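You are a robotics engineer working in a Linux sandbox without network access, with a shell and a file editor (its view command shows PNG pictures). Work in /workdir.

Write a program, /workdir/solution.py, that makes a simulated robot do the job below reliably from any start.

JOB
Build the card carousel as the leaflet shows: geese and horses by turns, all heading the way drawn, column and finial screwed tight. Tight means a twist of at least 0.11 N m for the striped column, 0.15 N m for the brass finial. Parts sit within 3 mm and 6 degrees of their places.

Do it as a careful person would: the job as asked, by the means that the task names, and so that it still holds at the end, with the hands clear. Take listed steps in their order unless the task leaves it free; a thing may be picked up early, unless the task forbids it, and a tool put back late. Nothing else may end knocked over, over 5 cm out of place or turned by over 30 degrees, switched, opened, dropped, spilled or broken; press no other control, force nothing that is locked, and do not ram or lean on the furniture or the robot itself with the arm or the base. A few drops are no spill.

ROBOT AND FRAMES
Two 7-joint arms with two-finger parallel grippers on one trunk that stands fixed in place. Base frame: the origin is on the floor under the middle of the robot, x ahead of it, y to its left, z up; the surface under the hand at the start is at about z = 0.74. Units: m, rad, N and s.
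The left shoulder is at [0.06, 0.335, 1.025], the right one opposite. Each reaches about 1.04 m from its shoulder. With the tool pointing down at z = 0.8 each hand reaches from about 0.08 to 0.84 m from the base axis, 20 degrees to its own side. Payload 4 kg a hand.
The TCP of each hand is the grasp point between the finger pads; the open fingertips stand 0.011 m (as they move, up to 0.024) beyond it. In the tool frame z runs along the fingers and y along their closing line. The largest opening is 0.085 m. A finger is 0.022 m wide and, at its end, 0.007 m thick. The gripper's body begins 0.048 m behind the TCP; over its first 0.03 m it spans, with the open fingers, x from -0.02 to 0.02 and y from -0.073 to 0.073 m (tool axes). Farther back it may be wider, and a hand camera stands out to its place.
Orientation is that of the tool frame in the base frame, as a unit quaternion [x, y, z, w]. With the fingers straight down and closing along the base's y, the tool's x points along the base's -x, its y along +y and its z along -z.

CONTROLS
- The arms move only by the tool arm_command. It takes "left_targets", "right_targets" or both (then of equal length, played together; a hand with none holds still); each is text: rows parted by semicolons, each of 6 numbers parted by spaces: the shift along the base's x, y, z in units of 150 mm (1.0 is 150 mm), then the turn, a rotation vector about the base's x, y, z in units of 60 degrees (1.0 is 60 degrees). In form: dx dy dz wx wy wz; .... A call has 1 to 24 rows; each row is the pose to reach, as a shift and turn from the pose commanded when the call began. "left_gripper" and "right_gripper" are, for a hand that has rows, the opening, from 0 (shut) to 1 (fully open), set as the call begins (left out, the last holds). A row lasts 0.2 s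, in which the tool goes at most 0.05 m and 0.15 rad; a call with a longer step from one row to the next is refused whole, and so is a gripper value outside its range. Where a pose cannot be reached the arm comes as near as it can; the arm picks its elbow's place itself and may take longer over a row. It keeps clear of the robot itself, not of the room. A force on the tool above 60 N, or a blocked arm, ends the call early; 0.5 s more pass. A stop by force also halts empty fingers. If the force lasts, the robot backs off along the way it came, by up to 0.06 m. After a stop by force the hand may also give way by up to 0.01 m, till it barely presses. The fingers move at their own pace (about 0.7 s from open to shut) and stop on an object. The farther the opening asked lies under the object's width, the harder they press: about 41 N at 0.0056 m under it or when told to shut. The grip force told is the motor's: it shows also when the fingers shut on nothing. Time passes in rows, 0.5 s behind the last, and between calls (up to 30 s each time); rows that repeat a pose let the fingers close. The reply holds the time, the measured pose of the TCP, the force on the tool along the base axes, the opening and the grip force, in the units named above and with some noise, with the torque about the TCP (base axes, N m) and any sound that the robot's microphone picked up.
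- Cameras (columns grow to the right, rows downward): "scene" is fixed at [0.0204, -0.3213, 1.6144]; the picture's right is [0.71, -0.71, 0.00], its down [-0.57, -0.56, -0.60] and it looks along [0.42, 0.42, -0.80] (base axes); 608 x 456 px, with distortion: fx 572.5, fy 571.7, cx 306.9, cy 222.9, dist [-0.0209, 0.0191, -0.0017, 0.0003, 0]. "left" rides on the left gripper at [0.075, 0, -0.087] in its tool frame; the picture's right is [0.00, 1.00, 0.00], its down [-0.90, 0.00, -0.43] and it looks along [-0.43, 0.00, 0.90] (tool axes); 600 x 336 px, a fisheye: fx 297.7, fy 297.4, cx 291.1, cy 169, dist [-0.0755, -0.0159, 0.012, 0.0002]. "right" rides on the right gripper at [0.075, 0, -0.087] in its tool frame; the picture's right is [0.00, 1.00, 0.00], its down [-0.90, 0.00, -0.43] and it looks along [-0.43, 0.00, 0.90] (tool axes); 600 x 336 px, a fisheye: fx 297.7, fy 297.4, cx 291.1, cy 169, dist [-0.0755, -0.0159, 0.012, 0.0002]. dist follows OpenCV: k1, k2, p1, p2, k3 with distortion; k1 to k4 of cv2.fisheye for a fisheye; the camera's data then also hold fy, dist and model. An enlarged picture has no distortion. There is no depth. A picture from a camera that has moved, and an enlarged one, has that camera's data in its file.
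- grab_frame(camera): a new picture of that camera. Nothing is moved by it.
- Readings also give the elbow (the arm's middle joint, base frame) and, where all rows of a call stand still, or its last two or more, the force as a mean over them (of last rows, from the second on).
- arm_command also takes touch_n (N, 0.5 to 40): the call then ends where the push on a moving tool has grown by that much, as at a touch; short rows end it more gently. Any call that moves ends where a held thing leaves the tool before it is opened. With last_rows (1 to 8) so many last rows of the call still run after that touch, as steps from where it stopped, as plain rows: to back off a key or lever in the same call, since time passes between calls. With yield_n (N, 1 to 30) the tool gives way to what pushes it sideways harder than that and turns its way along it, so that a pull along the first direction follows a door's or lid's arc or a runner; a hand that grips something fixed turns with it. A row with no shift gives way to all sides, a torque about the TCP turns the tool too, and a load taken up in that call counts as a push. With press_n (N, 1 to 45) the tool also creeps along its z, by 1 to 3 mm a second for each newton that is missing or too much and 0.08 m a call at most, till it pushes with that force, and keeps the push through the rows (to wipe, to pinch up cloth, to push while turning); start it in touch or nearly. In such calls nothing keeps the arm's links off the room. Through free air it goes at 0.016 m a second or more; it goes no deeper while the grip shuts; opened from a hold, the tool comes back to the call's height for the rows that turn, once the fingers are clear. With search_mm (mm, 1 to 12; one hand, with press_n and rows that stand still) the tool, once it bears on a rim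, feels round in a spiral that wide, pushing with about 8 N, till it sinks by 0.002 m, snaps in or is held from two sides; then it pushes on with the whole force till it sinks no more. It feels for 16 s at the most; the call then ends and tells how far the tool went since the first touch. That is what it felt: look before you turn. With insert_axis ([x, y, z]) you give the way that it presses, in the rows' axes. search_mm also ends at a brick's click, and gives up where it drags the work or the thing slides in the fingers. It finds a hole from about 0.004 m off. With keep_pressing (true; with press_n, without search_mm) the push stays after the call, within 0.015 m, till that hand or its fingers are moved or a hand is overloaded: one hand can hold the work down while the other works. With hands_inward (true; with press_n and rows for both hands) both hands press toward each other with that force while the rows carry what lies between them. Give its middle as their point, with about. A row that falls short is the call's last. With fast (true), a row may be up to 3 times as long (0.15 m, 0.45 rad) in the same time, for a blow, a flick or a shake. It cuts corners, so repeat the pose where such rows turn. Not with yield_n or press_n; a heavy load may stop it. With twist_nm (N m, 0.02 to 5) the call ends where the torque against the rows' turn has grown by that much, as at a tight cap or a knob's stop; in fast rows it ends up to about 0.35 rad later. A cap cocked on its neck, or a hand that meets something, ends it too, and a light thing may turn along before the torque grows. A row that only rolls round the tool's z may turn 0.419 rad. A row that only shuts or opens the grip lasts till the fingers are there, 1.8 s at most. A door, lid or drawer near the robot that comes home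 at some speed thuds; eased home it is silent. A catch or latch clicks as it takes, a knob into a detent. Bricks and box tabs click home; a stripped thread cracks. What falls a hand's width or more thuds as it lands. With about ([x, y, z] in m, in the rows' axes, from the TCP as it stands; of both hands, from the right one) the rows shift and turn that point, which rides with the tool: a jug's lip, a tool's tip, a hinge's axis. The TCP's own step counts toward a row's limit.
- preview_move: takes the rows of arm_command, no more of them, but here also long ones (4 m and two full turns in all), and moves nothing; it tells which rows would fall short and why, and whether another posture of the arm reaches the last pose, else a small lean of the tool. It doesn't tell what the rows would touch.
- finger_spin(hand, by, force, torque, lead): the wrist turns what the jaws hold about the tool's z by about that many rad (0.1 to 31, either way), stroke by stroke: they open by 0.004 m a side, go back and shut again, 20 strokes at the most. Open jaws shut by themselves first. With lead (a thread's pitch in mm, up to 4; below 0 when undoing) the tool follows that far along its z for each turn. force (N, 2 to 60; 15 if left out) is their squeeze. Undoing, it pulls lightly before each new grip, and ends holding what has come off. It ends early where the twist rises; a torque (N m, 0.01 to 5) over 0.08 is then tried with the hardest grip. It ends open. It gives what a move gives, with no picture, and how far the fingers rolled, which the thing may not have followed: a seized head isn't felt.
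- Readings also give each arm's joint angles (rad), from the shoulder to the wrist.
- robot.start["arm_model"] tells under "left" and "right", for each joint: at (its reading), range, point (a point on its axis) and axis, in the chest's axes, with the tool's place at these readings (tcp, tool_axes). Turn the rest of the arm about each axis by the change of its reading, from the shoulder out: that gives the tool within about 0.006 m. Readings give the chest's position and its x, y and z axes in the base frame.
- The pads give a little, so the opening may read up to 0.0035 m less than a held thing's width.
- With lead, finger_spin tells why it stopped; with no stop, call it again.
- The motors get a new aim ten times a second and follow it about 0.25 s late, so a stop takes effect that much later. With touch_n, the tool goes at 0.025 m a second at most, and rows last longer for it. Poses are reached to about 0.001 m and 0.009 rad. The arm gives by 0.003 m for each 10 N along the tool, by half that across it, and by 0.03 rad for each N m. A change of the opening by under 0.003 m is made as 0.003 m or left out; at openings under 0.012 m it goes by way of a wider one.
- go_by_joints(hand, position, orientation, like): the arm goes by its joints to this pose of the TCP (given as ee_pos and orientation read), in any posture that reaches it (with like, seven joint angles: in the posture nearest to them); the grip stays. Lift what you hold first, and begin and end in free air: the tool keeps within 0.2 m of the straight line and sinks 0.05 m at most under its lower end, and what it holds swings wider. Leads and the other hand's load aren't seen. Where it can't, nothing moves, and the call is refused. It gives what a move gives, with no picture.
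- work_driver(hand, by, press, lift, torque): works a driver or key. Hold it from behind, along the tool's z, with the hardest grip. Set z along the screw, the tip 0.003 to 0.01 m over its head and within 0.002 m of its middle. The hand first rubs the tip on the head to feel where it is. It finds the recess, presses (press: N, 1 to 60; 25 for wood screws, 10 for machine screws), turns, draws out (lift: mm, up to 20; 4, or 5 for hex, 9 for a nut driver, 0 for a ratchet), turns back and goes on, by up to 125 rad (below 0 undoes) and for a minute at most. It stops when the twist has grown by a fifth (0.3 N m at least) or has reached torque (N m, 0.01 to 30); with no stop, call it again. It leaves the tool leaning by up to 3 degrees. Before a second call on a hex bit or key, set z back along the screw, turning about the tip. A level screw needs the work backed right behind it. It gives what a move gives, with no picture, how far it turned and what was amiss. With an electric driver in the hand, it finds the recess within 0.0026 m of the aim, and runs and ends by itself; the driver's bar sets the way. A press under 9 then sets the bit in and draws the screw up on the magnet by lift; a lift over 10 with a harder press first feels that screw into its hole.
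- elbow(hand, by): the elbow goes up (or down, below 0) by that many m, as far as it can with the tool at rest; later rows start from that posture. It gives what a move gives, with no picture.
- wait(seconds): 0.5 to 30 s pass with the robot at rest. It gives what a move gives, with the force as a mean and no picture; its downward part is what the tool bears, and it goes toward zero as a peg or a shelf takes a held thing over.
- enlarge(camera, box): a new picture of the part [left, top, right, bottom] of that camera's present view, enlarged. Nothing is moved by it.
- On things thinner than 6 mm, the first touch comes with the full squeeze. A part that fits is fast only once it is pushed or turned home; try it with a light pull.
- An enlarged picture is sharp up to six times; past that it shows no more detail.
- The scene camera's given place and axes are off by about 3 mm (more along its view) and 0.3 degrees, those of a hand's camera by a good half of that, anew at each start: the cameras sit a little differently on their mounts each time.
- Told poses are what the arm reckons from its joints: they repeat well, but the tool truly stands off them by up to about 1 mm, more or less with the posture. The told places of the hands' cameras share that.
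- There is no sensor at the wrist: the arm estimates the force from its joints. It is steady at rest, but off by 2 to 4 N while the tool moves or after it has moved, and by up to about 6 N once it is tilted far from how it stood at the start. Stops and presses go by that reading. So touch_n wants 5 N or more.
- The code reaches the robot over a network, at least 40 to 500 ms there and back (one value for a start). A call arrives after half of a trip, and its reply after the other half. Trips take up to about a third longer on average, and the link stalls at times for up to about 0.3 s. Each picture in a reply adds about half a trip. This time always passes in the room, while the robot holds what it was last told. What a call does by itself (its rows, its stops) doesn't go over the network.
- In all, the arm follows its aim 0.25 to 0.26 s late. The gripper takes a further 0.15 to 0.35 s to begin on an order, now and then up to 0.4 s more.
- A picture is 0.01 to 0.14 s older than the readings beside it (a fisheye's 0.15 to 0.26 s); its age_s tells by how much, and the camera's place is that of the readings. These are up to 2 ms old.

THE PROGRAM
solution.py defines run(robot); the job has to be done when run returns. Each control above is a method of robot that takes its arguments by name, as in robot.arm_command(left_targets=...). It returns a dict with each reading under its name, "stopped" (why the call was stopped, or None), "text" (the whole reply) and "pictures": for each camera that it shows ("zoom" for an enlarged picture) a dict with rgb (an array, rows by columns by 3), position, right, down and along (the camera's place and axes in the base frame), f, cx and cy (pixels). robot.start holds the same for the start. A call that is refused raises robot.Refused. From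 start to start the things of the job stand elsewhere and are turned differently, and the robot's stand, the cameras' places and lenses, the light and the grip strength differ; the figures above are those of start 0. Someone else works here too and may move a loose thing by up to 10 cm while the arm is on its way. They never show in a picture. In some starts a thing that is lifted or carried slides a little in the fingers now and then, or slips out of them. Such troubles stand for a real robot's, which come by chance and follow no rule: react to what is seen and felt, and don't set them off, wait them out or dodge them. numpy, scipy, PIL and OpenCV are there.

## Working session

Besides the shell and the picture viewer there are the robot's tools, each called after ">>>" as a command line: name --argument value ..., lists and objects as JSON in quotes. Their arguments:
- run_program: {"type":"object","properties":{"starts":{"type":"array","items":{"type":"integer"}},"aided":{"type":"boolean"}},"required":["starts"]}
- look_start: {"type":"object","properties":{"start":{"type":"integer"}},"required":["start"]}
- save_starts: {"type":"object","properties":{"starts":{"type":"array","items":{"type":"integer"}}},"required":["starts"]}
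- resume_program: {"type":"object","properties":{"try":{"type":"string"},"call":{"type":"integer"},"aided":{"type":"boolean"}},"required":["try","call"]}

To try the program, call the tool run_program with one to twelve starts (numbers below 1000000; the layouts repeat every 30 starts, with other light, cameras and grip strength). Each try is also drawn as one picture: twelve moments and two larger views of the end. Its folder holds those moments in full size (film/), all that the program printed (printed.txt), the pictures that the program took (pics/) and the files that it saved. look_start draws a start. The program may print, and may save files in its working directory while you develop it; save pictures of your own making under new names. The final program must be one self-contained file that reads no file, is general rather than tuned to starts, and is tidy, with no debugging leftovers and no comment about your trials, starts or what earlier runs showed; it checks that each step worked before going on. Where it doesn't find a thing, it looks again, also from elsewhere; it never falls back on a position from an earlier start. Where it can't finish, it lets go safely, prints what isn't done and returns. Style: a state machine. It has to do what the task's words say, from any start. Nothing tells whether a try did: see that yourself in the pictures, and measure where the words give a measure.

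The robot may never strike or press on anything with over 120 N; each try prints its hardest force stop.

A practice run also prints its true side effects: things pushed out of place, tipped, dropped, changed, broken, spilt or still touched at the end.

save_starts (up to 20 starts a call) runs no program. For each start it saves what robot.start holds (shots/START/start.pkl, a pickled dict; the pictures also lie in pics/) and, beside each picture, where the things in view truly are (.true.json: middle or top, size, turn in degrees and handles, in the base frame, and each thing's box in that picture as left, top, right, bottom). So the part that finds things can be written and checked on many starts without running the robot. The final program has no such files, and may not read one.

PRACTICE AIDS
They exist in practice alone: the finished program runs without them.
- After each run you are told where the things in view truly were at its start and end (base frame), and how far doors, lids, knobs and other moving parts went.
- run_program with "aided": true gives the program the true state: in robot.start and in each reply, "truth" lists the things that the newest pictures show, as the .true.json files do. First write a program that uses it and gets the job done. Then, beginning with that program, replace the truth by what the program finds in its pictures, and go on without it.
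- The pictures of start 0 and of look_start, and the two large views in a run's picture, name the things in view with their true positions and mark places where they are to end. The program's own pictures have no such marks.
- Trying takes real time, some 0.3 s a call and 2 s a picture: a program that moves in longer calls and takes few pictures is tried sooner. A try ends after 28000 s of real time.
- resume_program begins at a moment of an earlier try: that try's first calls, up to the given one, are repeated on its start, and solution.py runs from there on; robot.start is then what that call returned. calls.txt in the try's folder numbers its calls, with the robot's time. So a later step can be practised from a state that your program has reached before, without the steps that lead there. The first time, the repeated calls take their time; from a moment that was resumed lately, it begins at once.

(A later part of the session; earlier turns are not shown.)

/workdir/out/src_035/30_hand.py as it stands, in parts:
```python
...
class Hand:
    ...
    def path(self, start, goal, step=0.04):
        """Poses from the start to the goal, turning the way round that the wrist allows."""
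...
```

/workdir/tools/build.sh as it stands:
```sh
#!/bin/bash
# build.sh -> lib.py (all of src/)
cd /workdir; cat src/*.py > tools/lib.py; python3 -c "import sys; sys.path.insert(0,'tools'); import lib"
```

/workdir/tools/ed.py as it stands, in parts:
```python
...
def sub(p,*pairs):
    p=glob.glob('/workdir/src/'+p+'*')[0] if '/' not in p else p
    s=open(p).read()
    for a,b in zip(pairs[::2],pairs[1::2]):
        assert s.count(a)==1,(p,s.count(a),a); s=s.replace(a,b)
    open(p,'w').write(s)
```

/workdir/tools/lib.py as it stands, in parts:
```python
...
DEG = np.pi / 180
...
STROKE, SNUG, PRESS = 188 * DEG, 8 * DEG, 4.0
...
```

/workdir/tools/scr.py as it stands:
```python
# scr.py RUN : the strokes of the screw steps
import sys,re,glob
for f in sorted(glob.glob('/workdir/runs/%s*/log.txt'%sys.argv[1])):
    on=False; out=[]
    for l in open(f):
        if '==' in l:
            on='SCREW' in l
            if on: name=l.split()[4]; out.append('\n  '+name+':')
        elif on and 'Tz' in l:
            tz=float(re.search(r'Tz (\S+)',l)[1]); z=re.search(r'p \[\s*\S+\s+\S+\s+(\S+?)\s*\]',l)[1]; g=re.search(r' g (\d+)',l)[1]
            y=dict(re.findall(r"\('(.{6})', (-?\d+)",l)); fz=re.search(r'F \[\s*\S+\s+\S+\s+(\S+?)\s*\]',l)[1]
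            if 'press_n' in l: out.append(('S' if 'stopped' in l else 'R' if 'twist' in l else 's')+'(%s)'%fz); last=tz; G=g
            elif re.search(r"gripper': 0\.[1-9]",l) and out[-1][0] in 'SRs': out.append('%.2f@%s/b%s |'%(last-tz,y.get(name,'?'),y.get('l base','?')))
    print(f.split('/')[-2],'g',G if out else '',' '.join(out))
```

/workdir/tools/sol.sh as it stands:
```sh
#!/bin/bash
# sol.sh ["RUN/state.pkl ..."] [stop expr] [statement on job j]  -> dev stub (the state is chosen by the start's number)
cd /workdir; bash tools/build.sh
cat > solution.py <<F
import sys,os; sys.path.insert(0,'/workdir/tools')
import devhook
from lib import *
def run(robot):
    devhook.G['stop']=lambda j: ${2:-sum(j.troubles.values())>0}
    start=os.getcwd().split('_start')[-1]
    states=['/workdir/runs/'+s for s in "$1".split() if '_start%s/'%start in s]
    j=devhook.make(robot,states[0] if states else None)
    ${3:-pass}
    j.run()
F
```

```bash
cd /workdir && python tools/scr.py 065 2>&1 | head -150; cat src/30_hand.py
```

```text
065_start130 g 36 
  column: R(5.2) 0.00@116/b-93 | R(2.9) -0.12@-73/b-94 | R(5.4) 0.08@99/b-94 | R(3.7) 0.05@-89/b-94 | R(4.) 0.02@83/b-94 | R(4.) 0.15@-44/b-94 | S(0.1) s(4.7) 0.56@-59/b-96 | S(-0.8) s(4.1) R(3.7) 0.45@-83/b-121 | 
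  finial: R(3.4) 0.02@162/b-129 | R(2.3) 0.03@-26/b-129 | R(4.9) 0.03@146/b-129 | R(4.4) -0.02@-42/b-129 | R(3.7) 0.04@132/b-129 | R(3.9) 0.02@-49/b-129 | R(5.9) 0.02@-101/b-129 | S(-0.7) s(4.) S(-0.4) s(3.6) 0.13@-132/b-129 | S(-1.1) s(4.7) R(2.9) 0.16@-139/b-130 |
065_start131 g 35 
  column: R(5.1) 0.03@119/b-92 | R(2.1) 0.05@-69/b-92 | R(5.1) 0.02@103/b-92 | R(5.8) 0.01@-85/b-92 | R(4.4) -0.08@87/b-92 | R(3.6) 0.14@-40/b-92 | S(0.2) s(4.5) 0.51@-57/b-96 | S(0.) s(5.2) R(3.3) 0.31@-80/b-119 | 
  finial: R(3.3) 0.03@-44/b-127 | R(1.2) 0.08@128/b-127 | R(4.8) 0.03@-61/b-127 | R(5.1) 0.02@111/b-127 | R(3.5) 0.02@-76/b-127 | R(3.8) -0.01@100/b-127 | R(2.2) 0.14@52/b-127 | S(-1.7) s(5.1) S(-0.7) s(4.5) 0.20@46/b-127 |
065_start132 g 28 
  column: R(3.4) 0.09@-100/b-97 | R(4.1) -0.12@72/b-105 | R(5.1) -0.05@-116/b-115 | R(4.) -0.12@56/b-129 | R(4.3) -0.03@-131/b-147 | R(3.1) -0.22@139/b-146 | R(4.2) 0.02@112/b-146 | R(5.1) 0.03@85/b-146 | R(3.3) 0.08@58/b-146 | S(0.2) s(4.1) 0.11@44/b-146 | S(0.2) s(3.7) -0.05@32/b-146 | S(0.4) s(3.1) R(4.2) 0.35@19/b-159 | 
  finial: R(5.1) 0.03@-129/b-163 | S(0.7) s(4.6) R(4.5) -0.09@42/b-163 | R(4.1) -0.04@-147/b-163 | R(4.1) -0.16@25/b-163 | R(2.8) 0.08@-161/b-163 | R(3.9) 0.03@26/b-163 | S(0.8) s(4.1) 0.14@-15/b-163 | S(0.9) s(3.9) S(1.5) s(4.1) 0.29@-24/b-164 |
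065_start133 g 27 
  column: R(4.1) 0.04@126/b-90 | R(3.5) 0.02@-62/b-90 | R(5.1) 0.12@110/b-90 | R(3.3) -0.03@-78/b-90 | R(3.6) 0.01@93/b-91 | S(0.4) s(4.) R(5.1) 0.14@-33/b-91 | S(-0.6) s(5.5) S(-1.) s(5.) 0.42@-54/b-99 | 
  finial: R(3.4) 0.05@120/b-101 | R(4.) 0.06@-68/b-101 | R(2.6) -0.06@104/b-101 | R(1.8) -0.21@-84/b-101 | S(-0.4) s(3.6) R(2.9) -0.07@90/b-101 | R(4.3) 0.00@-86/b-101 | S(2.8) s(4.1) R(4.9) 0.03@-118/b-101 | S(0.1) s(5.) R(4.5) 0.27@-131/b-101 |
065_start137 g 37 
  column: R(3.6) 0.01@-145/b-88 | R(1.8) 0.04@27/b-88 | R(4.6) 0.01@-161/b-88 | R(3.3) -0.02@11/b-88 | R(3.8) -0.14@-177/b-88 | R(4.1) 0.13@54/b-88 | S(0.2) s(3.8) 0.48@38/b-93 | S(0.2) s(6.2) R(4.5) 0.44@13/b-117 | 
  finial: R(3.) 0.01@-50/b-125 | R(5.2) 0.04@123/b-125 | R(5.2) 0.02@-65/b-125 | R(4.8) 0.00@107/b-125 | R(5.) 0.01@-81/b-125 | R(3.3) 0.03@102/b-125 | R(3.2) 0.13@53/b-125 | S(0.4) s(4.) R(3.2) 0.24@40/b-125 | S(-1.4) s(4.3) 0.26@34/b-126 |
065_start138 g 30 
  column: R(4.2) 0.01@-91/b-90 | R(4.4) 0.02@81/b-90 | R(3.1) 0.00@-107/b-90 | R(4.8) 0.02@66/b-90 | R(3.6) 0.01@-122/b-90 | R(2.5) 0.15@110/b-90 | S(-1.) s(3.4) 0.36@97/b-90 | S(-1.6) s(5.1) R(4.4) 0.50@94/b-93 | 
  finial: R(4.9) 0.01@-178/b-96 | R(3.3) 0.02@-7/b-96 | R(4.9) 0.01@166/b-96 | R(2.9) 0.02@-21/b-96 | R(2.9) 0.01@155/b-96 | R(3.6) 0.03@-19/b-96 | S(-0.9) s(4.4) 0.05@-70/b-96 | S(-0.2) s(1.8) S(-1.2) s(2.8) 0.15@-92/b-96 |


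# ---------------------------------------------------------------- the hands

def finger_surfaces(opening):
    """Points on each of the two fingers, in the tool's axes."""
    heights = np.arange(0, 50, 7) * MM
    thickness = np.interp(heights, millimetres(0, 15, 22, 45), millimetres(7, 8, 15, 28))
    half_width = np.interp(heights, millimetres(25, 60), millimetres(11, 20))
    finger = np.array([(x * half, opening / 2 + y, fingertip_reach(opening) - height)
                       for height, thick, half in zip(heights, thickness, half_width)
                       for x in np.linspace(-1, 1, 5) for y in (0, thick)])
    return finger, finger * [1, -1, 1]


def hand_solids(opening):
    """A gripper behind its fingers, its camera and its wrist, in the tool's axes."""
    links = [Prism(z, z, half=(15 * MM, shut + (73 * MM - shut) * opening / FULL_OPENING))
             for z, shut in millimetres((-37, 40), (-48, 50), (-62, 62), (-78, 62))]
    boxes = [Prism(low, high, half=half, x=x) for low, high, x, *half in millimetres(
        (-78, -37, 0, 20, 38), (-120, -80, -43, 13, 18), (-126, -80, 68, 32, 16), (-180, -140, 58, 25, 46))]
    return links + boxes + [Prism(-240 * MM, -78 * MM, 39 * MM), Prism(-360 * MM, -240 * MM, 60 * MM)]


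@lru_cache(maxsize=64)
def hand_surface(opening):
    behind = [solid.surface(np.clip(-solid.high / 8, 8 * MM, 25 * MM)) for solid in hand_solids(opening)]
    return np.concatenate([*finger_surfaces(opening), *behind])


def lean_and_spin(pose):
    """A tool's axes as its yaw with the fingers down, and the level rotation vector that then leans it."""
    leaning = turn_onto(-EZ, pose.R[:, 2])
    return turn_vector(leaning), bearing(leaning.T @ pose.R[:, 1]) - np.pi / 2


def way_out(tool):
    """The steepest direction in which open fingers leave a thing without brushing it, scaled to a rise of 1."""
    closing = tool.R[:, 1]
    return (EZ - closing[2] * closing) / (1 - closing[2] ** 2)


def thinned(way, step, angle):
    """Of stacked poses close together, those after the first that lie about a step or an angle apart."""
    strides = np.maximum(np.linalg.norm(np.diff(way.p, axis=0), axis=1) / step, turn_between(way[1:], way[:-1]) / angle)
    covered = np.cumsum(strides)
    marks = np.linspace(0, covered[-1], int(covered[-1]) + 2)[1:-1]
    return [way[k + 1] for k in np.searchsorted(covered, marks)] + [way[-1]]


class Link:
    """The robot and its newest readings."""

    def __init__(self, robot):
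        self.robot = robot
        self.readings = robot.start

    def call(self, control, **arguments):
        try:
            reply = getattr(self.robot, control)(**arguments)
        except self.robot.Refused as refusal:
            raise Trouble(f"{control} was refused: {refusal}") from None
        if "t" in reply:
            self.readings = reply
        return reply


class Hand:
    """One arm, its gripper and its camera."""

    def __init__(self, link, side):
        self.link, self.side = link, side
        self.sense = 1 if side == "left" else -1
        self.lens = link.robot.start["pictures"][side]
        self.mount_error = np.zeros(6)
        self.astray = False  # whether it has fallen short of its commanded pose
        self.rest = Pose([0.38, 0.56 * self.sense, 1.05], tool_axes(170 * DEG * self.sense))

    def reading(self, name):
        return np.array(self.link.readings[f"{self.side}_{name}"])

    @property
    def pose(self):
        return Pose(self.reading("ee_pos"), Rotation.from_quat(self.reading("orientation")).as_matrix())

    @property
    def width(self):
        return float(self.reading("width"))

    @property
    def joints(self):
        return self.reading("joint angles")

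    def posture(self, pose):
        """With the elbow up: the arm's stretch, and the wrist's swivel, bend and roll at this pose."""
        z = pose.R[..., 2]
        span = pose.p - WRIST_TO_TCP * z - SHOULDER[self.side]
        stretch, side = np.linalg.norm(span, axis=-1), unit(np.cross(EZ, span))
        cosine = np.clip((UPPER_ARM ** 2 + stretch ** 2 - FOREARM ** 2) / (2 * UPPER_ARM * stretch), -1, 1)[..., None]
        forearm = unit(span - UPPER_ARM * (cosine * unit(span) + np.sqrt(1 - cosine ** 2) * np.cross(unit(span), side)))
        hinge = unit(np.cross(forearm, z))
        return (stretch, angle_about(forearm, side, hinge), np.arccos(dot(forearm, z)),
                angle_about(z, hinge, -pose.R[..., 1]))

    def strain(self, pose):
        """How awkward a pose is for the arm; up to 1 it is likely to be reached."""
        stretch, swivel, bend, roll = self.posture(pose)
        return np.max(np.abs([(stretch - 0.5) / 0.22, swivel / 2.0, (bend - 1.1) / 0.85, roll / 3.3]), axis=0)

    def effort(self, pose, limit=1.0):
        """The cost of a pose in a plan; it grows with the strain, and as the wrist nears the trunk."""
        strain, wrist = self.strain(pose), pose.p - WRIST_TO_TCP * pose.R[..., 2]
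        off_trunk = np.hypot(np.maximum(wrist[..., 0], 0), np.maximum(self.sense * wrist[..., 1] + 0.05, 0))
        return np.where(strain > limit, np.inf, strain ** 4 + 15 * np.maximum(0.3 - off_trunk, 0))

    def way(self, start, goal, bow=np.zeros(3), straighten=0.0):
        """Stacked poses from the start to the goal, turning the way round that the wrist allows.

        Midway they lie off the straight line by the bow, and lose that share of their lean.
        """
        share = np.linspace(0, 1, 400)[:, None]
        bulge = np.sin(np.pi * share)
        (lean, spin), (last_lean, last_spin) = lean_and_spin(start), lean_and_spin(goal)
        leans = turns((lean + share * (last_lean - lean)) * (1 - straighten * bulge))
        for swing in sorted(wrap(last_spin - spin) + 2 * np.pi * np.array([-1, 0, 1]), key=abs)[:2]:
            way = Pose(start.p + share * (goal.p - start.p) + bulge * bow,
                       leans @ turns((spin + share * swing) * EZ) @ tool_axes(0))
            rolls = np.unwrap(np.append(self.sense * self.joints[6], self.posture(way)[3]))
            if abs(swing) < 5 * DEG or abs(rolls[-1]) < np.pi + (0.3 if abs(swing) < 20 * DEG else 0):
                break
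        return way

    def rows(self, poses):
        """The shifts and turns that lead from the present pose through these, also beyond half a turn."""
        here, turned, rows = self.pose, np.zeros(3), []
        for pose in poses:
            short = turn_vector(pose.R @ here.R.T)
            turned = min(short, short - 2 * np.pi * unit(short + 1e-12), key=lambda v: np.linalg.norm(v - turned))
            rows.append(np.append(pose.p - here.p, turned))
        return rows

    def targets(self, rows):
        units = np.repeat([0.15, 60 * DEG], 3)
        return {f"{self.side}_targets": ";".join(" ".join(f"{v:.6f}" for v in row / units) for row in rows)}

    def can_follow(self, way, *onward):
        """Asks the robot whether the arm gets to this way, along it, and from there to the onward poses."""
        poses = [way[0]] + thinned(way, 0.06, 0.25)
        kept = np.unique(np.linspace(0, len(poses) - 1, 24 - len(onward)).round().astype(int))
        reply = self.link.call("preview_move", **self.targets(self.rows([poses[k] for k in kept] + list(onward))))
        return "fall short" not in reply["text"]

    def send(self, rows, **options):
        """Rows of shifts and turns from the pose last commanded; returns why they were stopped, if they were."""
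        reply = self.link.call("arm_command", **self.targets(rows), **options)
        self.astray = self.astray or "out of reach" in reply["text"]
        return reply["stopped"]

    def follow(self, way, step=0.04):
        poses = thinned(way, step, 0.12) + [way[-1]]
        for k in range(0, len(poses), 24):
            stopped = self.send(self.rows(poses[k:k + 24]))
            if stopped or self.astray:
                raise Trouble(f"the {self.side} arm did not get through: {stopped or 'out of reach'}")

    def move(self, goal):
        self.follow(self.way(self.pose, goal))

    def settle(self):
        """Brings the commanded pose back to where the arm is, after it fell short."""
        if self.astray:
            self.astray = False
            self.swing(self.pose, self.joints)

    def swing(self, goal, like):
        """Goes by the joints, in the posture nearest to these angles; returns whether the robot took the order."""
        try:
            self.link.call("go_by_joints", hand=self.side, position=goal.p.tolist(), like=like.tolist(),
                           orientation=Rotation.from_matrix(goal.R).as_quat().tolist())
        except Trouble:
            return False
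        return True

    def shift(self, by, step=0.02, **options):
        """A straight move from the pose last commanded; returns why it was stopped, if it was."""
        count = int(np.linalg.norm(by) / step) + 1
        for rows in np.array_split(np.tile(np.append(by / count, np.zeros(3)), (count, 1)), -(-count // 24)):
            stopped = self.send(np.cumsum(rows, axis=0), **options)
            if stopped:
                return stopped
        return None

    def roll(self, angle, step, **options):
        """Turns the tool about the upright; returns why it was stopped, if it was."""
        angles = np.linspace(0, angle, int(abs(angle) / step) + 2)
        return self.send([np.append(np.zeros(5), a) for a in (*angles, angle)], **options)

    def grip(self, opening):
        self.send([np.zeros(6)], **{f"{self.side}_gripper": float(np.clip(opening / FULL_OPENING, 0, 1))})

    def holds(self, grip):
        return max(grip.width - 4 * MM, 1.5 * MM) < self.width < grip.width + 3 * MM

    def glance(self):
        """A whole picture."""
        return View(self.link.call("grab_frame", camera=self.side)["pictures"][self.side], self.mount_error)

    def look(self, point, radius):
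        """An enlarged picture of what lies within the radius about the point, without the fingers."""
        local = (self.pose @ CAMERA).inverse().point(point)
        middle = self.lens["f"] * through_fisheye(local, self.lens["dist"]) + [self.lens["cx"], self.lens["cy"]]
        size = np.array(self.lens["rgb"].shape[1::-1])
        widest = (0.9 * self.lens["f"] - abs(middle[0] - self.lens["cx"])) / np.sqrt(2)
        half = max(min(self.lens["f"] * np.arctan(radius / np.linalg.norm(local)), size.min() / 2, widest), 45)
        middle = np.clip(middle, half, size - half)
        box = [int(round(v)) for v in (*(middle - half), *(middle + half))]
        view = View(self.link.call("enlarge", camera=self.side, box=box)["pictures"]["zoom"], self.mount_error)
        for finger in finger_surfaces(self.width):
            view.blind(view.tool.point(finger))
        return view

    def calibrate(self, views, shape, poses, height):
        """Finds how the camera truly sits on its mount, from views of a round part that stands at this height.

        poses are that part's poses as fitted in each view; returns its true pose.
        """
        edges = [Edges(v, seen_outline(shape, p, v), 3) for v, p in zip(views, poses)]
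        start = Pose(at_height(np.mean([p.p for p in poses], 0), height))
        spread = np.array([2 * MM] * 3 + [0.12 * DEG] * 3 + [10 * MM, 10 * MM, 0.1 * MM, 0.03 * DEG, 0.03 * DEG, 0])

        def misfits(values):
            pose = start.nudged(values[6:] * spread[6:])
            for view in views:
                view.set_mount(values[:6] * spread[:6])
            return np.concatenate([e.misfit(v, seen_outline(shape, pose, v)) for v, e in zip(views, edges)])

        values = least_squares(lambda x: np.append(np.arctan(misfits(x) / 3), x), np.zeros(12)).x
        if np.percentile(np.abs(misfits(values)), 85) > 2.5:
            raise Trouble(f"the {self.side} camera's views of the base do not agree")
        self.mount_error = values[:6] * spread[:6]
        return start.nudged(values[6:] * spread[6:])
```

```bash
cd /workdir && awk '/== SCREW striped|== SCREW column/{f=1} f{print} /== CHECK/{if(f){exit}}' runs/065_start132/log.txt | cut -c1-260 | head -80; grep -n "twist\|run_down\|home" src/25_kinds.py src/20_shapes.py; cat tools/scr.py
```

```text
[171 300s] == SCREW column 2 t=339 previews 97
[173 303s]    f043_column_last_look sup 0.78 p [543.4  16.2 803. ] loc [ 0.5 -0.7  0. ] rot [0. 0. 0.] TRUE d[-0.  1.  1.] tilt 0 yaw 87.0 (est lean 0.0 yaw 45)
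[175 306s]       l {'touch_n': 10} p [543.4  15.4 893.6] F [ 0.8  0.6 -0.8] Tz 0.27 w 41.6 g 0   [('l base', -90.0), ('column', 87.0), ('finial', 179.0)]
[176 308s]       l {'left_gripper': 0.0} p [542.9  15.6 893.6] F [-0.5  2.  -0.3] Tz 0.31 w 30.1 g 28   [('l base', -90.0), ('column', 87.0), ('finial', 179.0)]
[177 318s]       l {'press_n': 4.0, 'twist_nm': 0.35} p [546.5  15.  893.3] F [ 4.3 -1.   3.4] Tz 0.17 w 30.1 g 28   [('l base', -97.0), ('column', -100.0), ('finial', 179.0)]
[178 320s]       l {'left_gripper': 0.49411764705882344} p [546.8  14.9 893.2] F [0.4 0.7 0.1] Tz 0.08 w 41.6 g 0   [('l base', -97.0), ('column', -100.0), ('finial', 179.0)]
[181 324s]       l {'left_gripper': 0.0} p [544.8  15.8 894.7] F [ 2.9 -0.2  3.4] Tz 0.12 w 30.1 g 28   [('l base', -97.0), ('column', -100.0), ('finial', 179.0)]
[182 337s]       l {'press_n': 4.0, 'twist_nm': 0.35} p [542.3  17.3 893. ] F [-0.8  2.2  4.1] Tz 0.16 w 30.1 g 28   [('l base', -105.0), ('column', 72.0), ('finial', 179.0)]
[183 338s]       l {'left_gripper': 0.49411764705882344} p [543.3  17.3 891.9] F [ 0.3  1.1 -0.5] Tz 0.28 w 41.6 g 0   [('l base', -105.0), ('column', 72.0), ('finial', 179.0)]
[186 342s]       l {'left_gripper': 0.0} p [543.8  16.4 894. ] F [-2.   1.9  1.1] Tz 0.20 w 29.5 g 28   [('l base', -105.0), ('column', 72.0), ('finial', 179.0)]
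[187 353s]       l {'press_n': 4.0, 'twist_nm': 0.35} p [545.9  13.8 893.3] F [ 4.6 -0.4  5.1] Tz 0.13 w 29.5 g 28   [('l base', -115.0), ('column', -116.0), ('finial', 179.0)]
[188 355s]       l {'left_gripper': 0.49411764705882344} p [546.3  13.4 893. ] F [ 1.6  0.3 -0.3] Tz 0.18 w 42.5 g 0   [('l base', -115.0), ('column', -116.0), ('finial', 179.0)]
[191 359s]       l {'left_gripper': 0.0} p [544.6  15.2 895.2] F [ 3.2 -1.2  3.4] Tz 0.26 w 30.1 g 28   [('l base', -115.0), ('column', -116.0), ('finial', 179.0)]
[192 368s]       l {'press_n': 4.0, 'twist_nm': 0.35} p [542.4  18.4 894.8] F [-1.4  3.9  4. ] Tz 0.22 w 30.1 g 27   [('l base', -129.0), ('column', 56.0), ('finial', 179.0)]
[193 371s]       l {'left_gripper': 0.49411764705882344} p [542.3  18.5 894.7] F [ 1.2  2.  -0.2] Tz 0.34 w 41.6 g 0   [('l base', -129.0), ('column', 56.0), ('finial', 179.0)]
[196 375s]       l {'left_gripper': 0.0} p [542.6  17.4 894.8] F [-0.9  2.3  2.2] Tz 0.35 w 30.1 g 27   [('l base', -129.0), ('column', 57.0), ('finial', 179.0)]
[197 387s]       l {'press_n': 4.0, 'twist_nm': 0.35} p [545.4  13.5 894.1] F [ 4.3 -2.7  4.3] Tz 0.17 w 30.1 g 28   [('l base', -146.0), ('column', -131.0), ('finial', 179.0)]
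[198 389s]       l {'left_gripper': 0.49411764705882344} p [545.3  13.  893.9] F [ 0.6  0.1 -0.4] Tz 0.20 w 41.6 g 0   [('l base', -147.0), ('column', -131.0), ('finial', 179.0)]
[201 397s]       l {'left_gripper': 0.0} p [542.8  16.8 893.5] F [3.4 0.4 2.3] Tz 0.13 w 30.4 g 28   [('l base', -137.0), ('column', -93.0), ('finial', 179.0)]
[202 409s]       l {'press_n': 4.0, 'twist_nm': 0.35} p [540.8  16.6 887.5] F [-1.2 -0.4  3.1] Tz 0.03 w 30.1 g 28   [('l base', -146.0), ('column', 139.0), ('finial', 179.0)]
[203 411s]       l {'left_gripper': 0.49411764705882344} p [541.7  16.5 886.2] F [-0.6  1.2  1. ] Tz 0.25 w 41.6 g 0   [('l base', -146.0), ('column', 139.0), ('finial', 179.0)]
[206 414s]       l {'left_gripper': 0.0} p [543.5  15.8 893.7] F [ 1.   0.3 -0.8] Tz 0.27 w 29.2 g 28   [('l base', -146.0), ('column', 139.0), ('finial', 179.0)]
[207 420s]       l {'press_n': 4.0, 'twist_nm': 0.25} p [544.   14.9 893.7] F [ 1.9 -0.3  4.2] Tz 0.31 w 29.2 g 28   [('l base', -146.0), ('column', 112.0), ('finial', 179.0)]
[208 422s]       l {'left_gripper': 0.49411764705882344} p [544.   14.8 893.6] F [0.4 1.6 0.2] Tz 0.29 w 42.5 g 0   [('l base', -146.0), ('column', 112.0), ('finial', 179.0)]
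[211 425s]       l {'left_gripper': 0.0} p [543.4  16.  894.1] F [ 0.6  1.2 -0.1] Tz 0.26 w 29.5 g 28   [('l base', -146.0), ('column', 112.0), ('finial', 179.0)]
[212 431s]       l {'press_n': 4.0, 'twist_nm': 0.25} p [544.2  15.2 893.9] F [ 2.1 -1.7  5.1] Tz 0.25 w 29.5 g 28   [('l base', -146.0), ('column', 85.0), ('finial', 179.0)]
[213 433s]       l {'left_gripper': 0.49411764705882344} p [544.2  15.2 893.9] F [0.8 0.1 0.8] Tz 0.22 w 42.5 g 0   [('l base', -146.0), ('column', 85.0), ('finial', 179.0)]
[216 437s]       l {'left_gripper': 0.0} p [543.3  16.1 893.7] F [0.2 0.8 0.8] Tz 0.17 w 30.1 g 28   [('l base', -146.0), ('column', 85.0), ('finial', 179.0)]
[217 442s]       l {'press_n': 4.0, 'twist_nm': 0.25} p [544.3  15.5 893.4] F [ 2.6 -0.1  3.3] Tz 0.23 w 30.1 g 28   [('l base', -146.0), ('column', 58.0), ('finial', 179.0)]
[218 444s]       l {'left_gripper': 0.49411764705882344} p [543.4  16.1 891.1] F [0.7 2.2 0.3] Tz 0.15 w 41.6 g 0   [('l base', -146.0), ('column', 58.0), ('finial', 179.0)]
[221 447s]       l {'left_gripper': 0.0} p [543.4  16.5 894.2] F [0.9 0.3 0.5] Tz 0.26 w 30.1 g 28   [('l base', -146.0), ('column', 58.0), ('finial', 179.0)]
[222 449s]       l {'press_n': 4.0, 'twist_nm': 0.25} p [543.8  16.3 894.1] F [1.3 0.6 0.2] Tz -0.03 w 30.1 g 28 stopped in row 5 (left hand): the torque grew by the amount asked; the commanded pose is n  [('l base', -146.0), ('column', 52.0), ('finial', 179.0
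[223 452s]       l {'press_n': 4.0} p [543.9  15.9 893.9] F [0.4 0.1 4.1] Tz 0.46 w 30.1 g 28   [('l base', -146.0), ('column', 44.0), ('finial', 179.0)]
[224 454s]       l {'left_gripper': 0.49411764705882344} p [544.1  16.  892. ] F [0.3 1.9 0. ] Tz 0.35 w 41.6 g 0   [('l base', -146.0), ('column', 44.0), ('finial', 179.0)]
[227 456s]       l {'left_gripper': 0.0} p [543.1  16.1 894. ] F [2.4 0.3 0.3] Tz 0.13 w 29.5 g 28   [('l base', -146.0), ('column', 44.0), ('finial', 179.0)]
[228 458s]       l {'press_n': 4.0, 'twist_nm': 0.25} p [543.5  16.1 894.1] F [ 1.1 -0.1  0.2] Tz 0.14 w 29.5 g 28 stopped in row 4 (left hand): the torque grew by the amount asked; the commanded pose is n  [('l base', -146.0), ('column', 39.0), ('finial', 179
[229 461s]       l {'press_n': 4.0} p [543.9  15.8 894. ] F [0.6 1.5 3.7] Tz 0.33 w 29.5 g 28   [('l base', -146.0), ('column', 32.0), ('finial', 179.0)]
[230 463s]       l {'left_gripper': 0.49411764705882344} p [543.8  15.8 891.8] F [0.9 1.8 0. ] Tz 0.38 w 42.8 g 0   [('l base', -146.0), ('column', 32.0), ('finial', 179.0)]
[233 465s]       l {'left_gripper': 0.0} p [543.2  16.2 894.3] F [0.6 1.1 0.5] Tz 0.27 w 29.5 g 28   [('l base', -146.0), ('column', 32.0), ('finial', 179.0)]
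[234 468s]       l {'press_n': 4.0, 'twist_nm': 0.25} p [543.6  16.2 894.3] F [0.8 1.1 0.4] Tz 0.11 w 29.5 g 28 stopped in row 3 (left hand): the torque grew by the amount asked; the commanded pose is n  [('l base', -148.0), ('column', 31.0), ('finial', 179.0)
[235 471s]       l {'press_n': 4.0} p [544.1  16.4 893.8] F [0.6 0.4 3.1] Tz 0.71 w 30.1 g 28   [('l base', -152.0), ('column', 26.0), ('finial', 179.0)]
[236 476s]       l {'press_n': 4.0, 'twist_nm': 0.25} p [543.1  16.3 893.4] F [1.2 1.3 4.2] Tz 0.76 w 29.5 g 28   [('l base', -159.0), ('column', 19.0), ('finial', 179.0)]
[237 478s]       l {'left_gripper': 0.49411764705882344} p [543.   16.3 893.4] F [1.5 0.9 0. ] Tz 0.41 w 42.5 g 0   [('l base', -159.0), ('column', 19.0), ('finial', 179.0)]
[238 480s]       l {'left_gripper': 0.0} p [543.   16.3 893.5] F [1.3 0.9 0.4] Tz 0.44 w 29.5 g 28   [('l base', -159.0), ('column', 19.0), ('finial', 179.0)]
[240 485s]       l {'left_gripper': 0.49411764705882344} p [543.1  16.5 891.5] F [0.9 0.9 1.3] Tz 0.19 w 42.5 g 0   [('l base', -163.0), ('column', 14.0), ('finial', 179.0)]
[241 486s] == CHECK column 2 t=496 previews 99
src/25_kinds.py:113:    twist: float = 0.0                  # the least twist that counts as tight, in N m
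src/25_kinds.py:114:    run_down: float = 0.0               # how far it is turned briskly down its thread
src/25_kinds.py:115:    home: float = 0.0                   # and how far in all, at the least
src/25_kinds.py:119:        self.thread = THREAD_LENGTH if self.twist else 0.0
src/25_kinds.py:211:    socket=shaft_shape, mouth=SPINDLE_TOP, twist=0.11, run_down=1068 * DEG, home=1093 * DEG)
src/25_kinds.py:235:    socket=shaft_shape, mouth=ROD_TOP, twist=0.15, run_down=1125 * DEG, home=1175 * DEG)
# scr.py RUN : the strokes of the screw steps
import sys,re,glob
for f in sorted(glob.glob('/workdir/runs/%s*/log.txt'%sys.argv[1])):
    on=False; out=[]
    for l in open(f):
        if '==' in l:
            on='SCREW' in l
            if on: name=l.split()[4]; out.append('\n  '+name+':')
        elif on and 'Tz' in l:
            tz=float(re.search(r'Tz (\S+)',l)[1]); z=re.search(r'p \[\s*\S+\s+\S+\s+(\S+?)\s*\]',l)[1]; g=re.search(r' g (\d+)',l)[1]
            y=dict(re.findall(r"\('(.{6})', (-?\d+)",l)); fz=re.search(r'F \[\s*\S+\s+\S+\s+(\S+?)\s*\]',l)[1]
            if 'press_n' in l: out.append(('S' if 'stopped' in l else 'R' if 'twist' in l else 's')+'(%s)'%fz); last=tz; G=g
            elif re.search(r"gripper': 0\.[1-9]",l) and out[-1][0] in 'SRs': out.append('%.2f@%s/b%s |'%(last-tz,y.get(name,'?'),y.get('l base','?')))
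    print(f.split('/')[-2],'g',G if out else '',' '.join(out))
```

```bash
cd /workdir && sed -n 95,135p src/25_kinds.py && sed -n 200,251p src/25_kinds.py; cat tools/ed.py
```

```text
@dataclass(eq=False)
class Kind:
    """What is known of a part before it is seen."""
    name: str
    shape: Callable
    patches: list                       # its colours, as it stands
    solids: list                        # its bulk
    seat: float                         # the height of its foot in the carousel
    rests: tuple = (MAT_Z,)             # heights at which its foot may be found
    period: float = 0.0                 # the turn after which it looks alike; 0 if it is round
    grips: list = field(default_factory=list)
    lying_grips: list = field(default_factory=list)
    lying_patches: list = None          # its colours as it lies, if they differ
    socket: Callable = None             # the shape of what it is put on or in, with the origin at the mouth
    mouth: float = 0.0                  # the height of that mouth
    foot: Callable = None               # for a slim part, the shape of the end that goes in
    beyond_foot: Callable = None
    twist: float = 0.0                  # the least twist that counts as tight, in N m
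    run_down: float = 0.0               # how far it is turned briskly down its thread
    home: float = 0.0                   # and how far in all, at the least

    def __post_init__(self):
        self.surface = np.concatenate([solid.surface() for solid in self.solids])
        self.thread = THREAD_LENGTH if self.twist else 0.0
        self.height = self.surface[:, 2].max()
        self.middle = self.height / 2 * EZ
        self.size = np.linalg.norm(self.surface - self.middle, axis=1).max()
        self.radius = np.linalg.norm(self.surface[:, :2], axis=1).max()

    def standing(self, step):
        """The ways in which it may stand over the origin, by steps of turn."""
        return [Pose(z * EZ).spun(yaw) for z in self.rests for yaw in np.arange(0, self.period or step, step)]

    def fallen(self, step, floors):
        """The ways in which it may lie on these floors with its middle over the origin; a disc may be propped up."""
        faces = [roll for _, roll in FACES] if self.foot else [0.0]
        tipped = [Pose(R=turn(lean * DEG * EY)) @ Pose(-self.middle).spun(face)
                  for lean in ([90] if self.lying_grips else [2, 15, 28, 41]) for face in faces]
        return [Pose((z - pose.point(self.surface)[:, 2].min()) * EZ).spun(yaw) @ pose
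                for pose in tipped for z in floors for yaw in np.arange(0, 2 * np.pi, step)]
     Patch("red", rings(5, (11, 7), (41, 7), (71, 7)), 0.3), Patch("gold", on_axis(92, 99, 106, 113, 120, 127), 0.6),
     Patch("red pink", np.concatenate([rings(4, (21, 32), (61, 32)), on_axis(-14, 99, 107)]), wanted=False)],
    [Prism(0, COLUMN_HEIGHT, COLUMN_RADIUS), Prism(COLUMN_HEIGHT, COLUMN_HEIGHT + ROD_LENGTH, SHAFT_RADIUS)],
    COLUMN_TOP - COLUMN_HEIGHT,
    grips=grips(2 * COLUMN_RADIUS, COLUMN_HEIGHT - 11 * MM, 0, (0,)) + leaning_grips(2 * COLUMN_RADIUS, 52 * MM),
    lying_grips=(lying_grips(2 * COLUMN_RADIUS, 58 * MM, 13 * MM)
                 + lying_grips(2 * COLUMN_RADIUS, 58 * MM, 9 * MM, dislike=0.3)
                 + lying_grips(2 * SHAFT_RADIUS, COLUMN_HEIGHT + 27 * MM, 11 * MM, dislike=0.8)
                 + lying_grips(2 * SHAFT_RADIUS, COLUMN_HEIGHT + 27 * MM, 5 * MM, spare=6 * MM, dislike=1.1)
                 + lying_grips(2 * COLUMN_RADIUS, 50 * MM, 5 * MM, spare=6 * MM, dislike=1.0)
                 + lying_grips(2 * COLUMN_RADIUS, 25 * MM, 5 * MM, spare=6 * MM, dislike=1.2)),
    socket=shaft_shape, mouth=SPINDLE_TOP, twist=0.11, run_down=1068 * DEG, home=1093 * DEG)

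GOOSE = figure("goose", GOOSE_BODY, "white", in_plane((-15, 46), (-8, 41), (5, 43), (8, 50), (11.5, 62), (12, 70)))
HORSE = figure("horse", HORSE_BODY, "pink", in_plane((-10, 50), (-2, 46), (7, 49), (11, 60), (17, 63), (-15, 36)))

CANOPY = Kind(
    "canopy", canopy_shape,
    [Patch("red pink white", np.concatenate([rings(16, (9, 72)), rings(7, (23, 40))])),
     Patch("red", rings(19, (14, 60)), 0.4), Patch("red", rings(19, (6, 86)), wanted=False),
     Patch("yellow", rings(4, (48, 8)), 0.6)],
    [Prism(0, 12 * MM, CANOPY_RADIUS), Prism(12 * MM, 22 * MM, 62 * MM), Prism(22 * MM, 32 * MM, 40 * MM),
     Prism(32 * MM, CANOPY_HEIGHT, CANOPY_HUB_RADIUS)],
    CANOPY_TOP - CANOPY_HEIGHT,
    grips=grips(2 * CANOPY_HUB_RADIUS, CANOPY_HEIGHT - CANOPY_HUB_HEIGHT + 1 * MM, 6 * MM, (0, -10, -20)),
    socket=raised(shaft_shape, CANOPY_SKIRT), mouth=ROD_TOP - CANOPY_SKIRT)

FINIAL = Kind(
    "finial", finial_shape,
    [Patch("gold yellow", np.concatenate([rings(6, (7, 7)), rings(3, (21, 4))])), Patch("gold", rings(6, (9, 6)), 0.5),
     Patch("yellow wood", rings(10, (7, 21)), wanted=False)],
    [Prism(0, FINIAL_WAIST, FINIAL_RADIUS), Prism(FINIAL_WAIST, FINIAL_HEIGHT, FINIAL_TOP_RADIUS)],
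    CANOPY_TOP,
    grips=grips(2 * FINIAL_RADIUS, 2 * MM, 0, (0,)) + leaning_grips(2 * FINIAL_RADIUS, 1 * MM),
    lying_grips=lying_grips(2 * FINIAL_RADIUS, 13 * MM, 9 * MM),
    socket=shaft_shape, mouth=ROD_TOP, twist=0.15, run_down=1125 * DEG, home=1175 * DEG)

FLAG_PATCHES = [Patch("blue", in_plane((6, 29.5), (6, 34.5), (12, 32)), 0.5),
                Patch("wood", on_axis(18, 26, 34, 42, 50), 0.6)]
FLAG = Kind(
    "flag", flag_shape,
    FLAG_PATCHES + [Patch("wood", rings(6, (11, 8))), Patch("wood blue", rings(8, (11, 26)), 0.8, wanted=False)],
    [Prism(0, FLAG_LENGTH, FLAG_RADIUS), Prism(24 * MM, 40 * MM, half=millimetres(12, 1), x=14 * MM)],
    FINIAL_TOP - FLAG_DEPTH, period=2 * np.pi,
    grips=grips(2 * FLAG_RADIUS, 36 * MM, 12 * MM, (20, 10, 30), (0, 180)),
    lying_grips=edge_grips(2 * FLAG_RADIUS, 45 * MM) + edge_grips(2 * FLAG_RADIUS, 9 * MM, 0.3),
    lying_patches=FLAG_PATCHES + [Patch("wood", on_axis(4, 11), 0.5),
                                  Patch("blue", in_plane((-7, 30), (14, 19), (14, 42)), wanted=False)],
    socket=socket_shape, mouth=FINIAL_TOP, foot=flag_foot_shape, beyond_foot=beyond_flag_foot)

FIGURES = (GOOSE, HORSE)
STEPS = [WASHER, DECK, COLUMN] + 3 * [GOOSE] + 3 * [HORSE] + [CANOPY, FINIAL, FLAG]
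import glob
def sub(p,*pairs):
    p=glob.glob('/workdir/src/'+p+'*')[0] if '/' not in p else p
    s=open(p).read()
    for a,b in zip(pairs[::2],pairs[1::2]):
        assert s.count(a)==1,(p,s.count(a),a); s=s.replace(a,b)
    open(p,'w').write(s)
```

```bash
cd /workdir && cp -r src out/src_065 && python - <<'E'
import sys; sys.path.insert(0,'tools')
from ed import sub
sub('25_kinds',"""    home: float = 0.0                   # and how far in all, at the least
""","""    home: float = 0.0                   # and how far in all, at the least
    signs: int = 0                      # how many signs of tightness it takes, within as many strokes
""","home=1093 * DEG)","home=1071 * DEG, signs=4)","home=1175 * DEG)","home=1175 * DEG, signs=3)")
sub('50_job',"STROKE, SNUG, PRESS = 188 * DEG, 8 * DEG, 4.0","STROKE, SHORT_STROKE, SNUG, PRESS = 188 * DEG, 27 * DEG, 8 * DEG, 4.0",
"deque(maxlen=3)","deque(maxlen=kind.signs)",
"kind.run_down - part.turned, kind.home - kind.run_down + 2 * DEG","kind.run_down - part.turned, max(kind.home - kind.run_down + 2 * DEG, SHORT_STROKE)",
"stops + (twist > kind.twist + 0.02) + (twist > 2 * kind.twist))","stops + sum(twist > share * kind.twist for share in (1.15, 2, 3)))",
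"sum(signs) >= 3 and","sum(signs) >= kind.signs and")
E
bash tools/sol.sh "" "sum(j.troubles.values())>8" && cat solution.py && awk 'length>120' src/*.py; free -m
```

```text
import sys,os; sys.path.insert(0,'/workdir/tools')
import devhook
from lib import *
def run(robot):
    devhook.G['stop']=lambda j: sum(j.troubles.values())>8
    start=os.getcwd().split('_start')[-1]
    states=['/workdir/runs/'+s for s in "".split() if '_start%s/'%start in s]
    j=devhook.make(robot,states[0] if states else None)
    pass
    j.run()
               total        used        free      shared  buff/cache   available
Mem:            3984         418        3444          13         390        3566
Swap:              0           0           0
```

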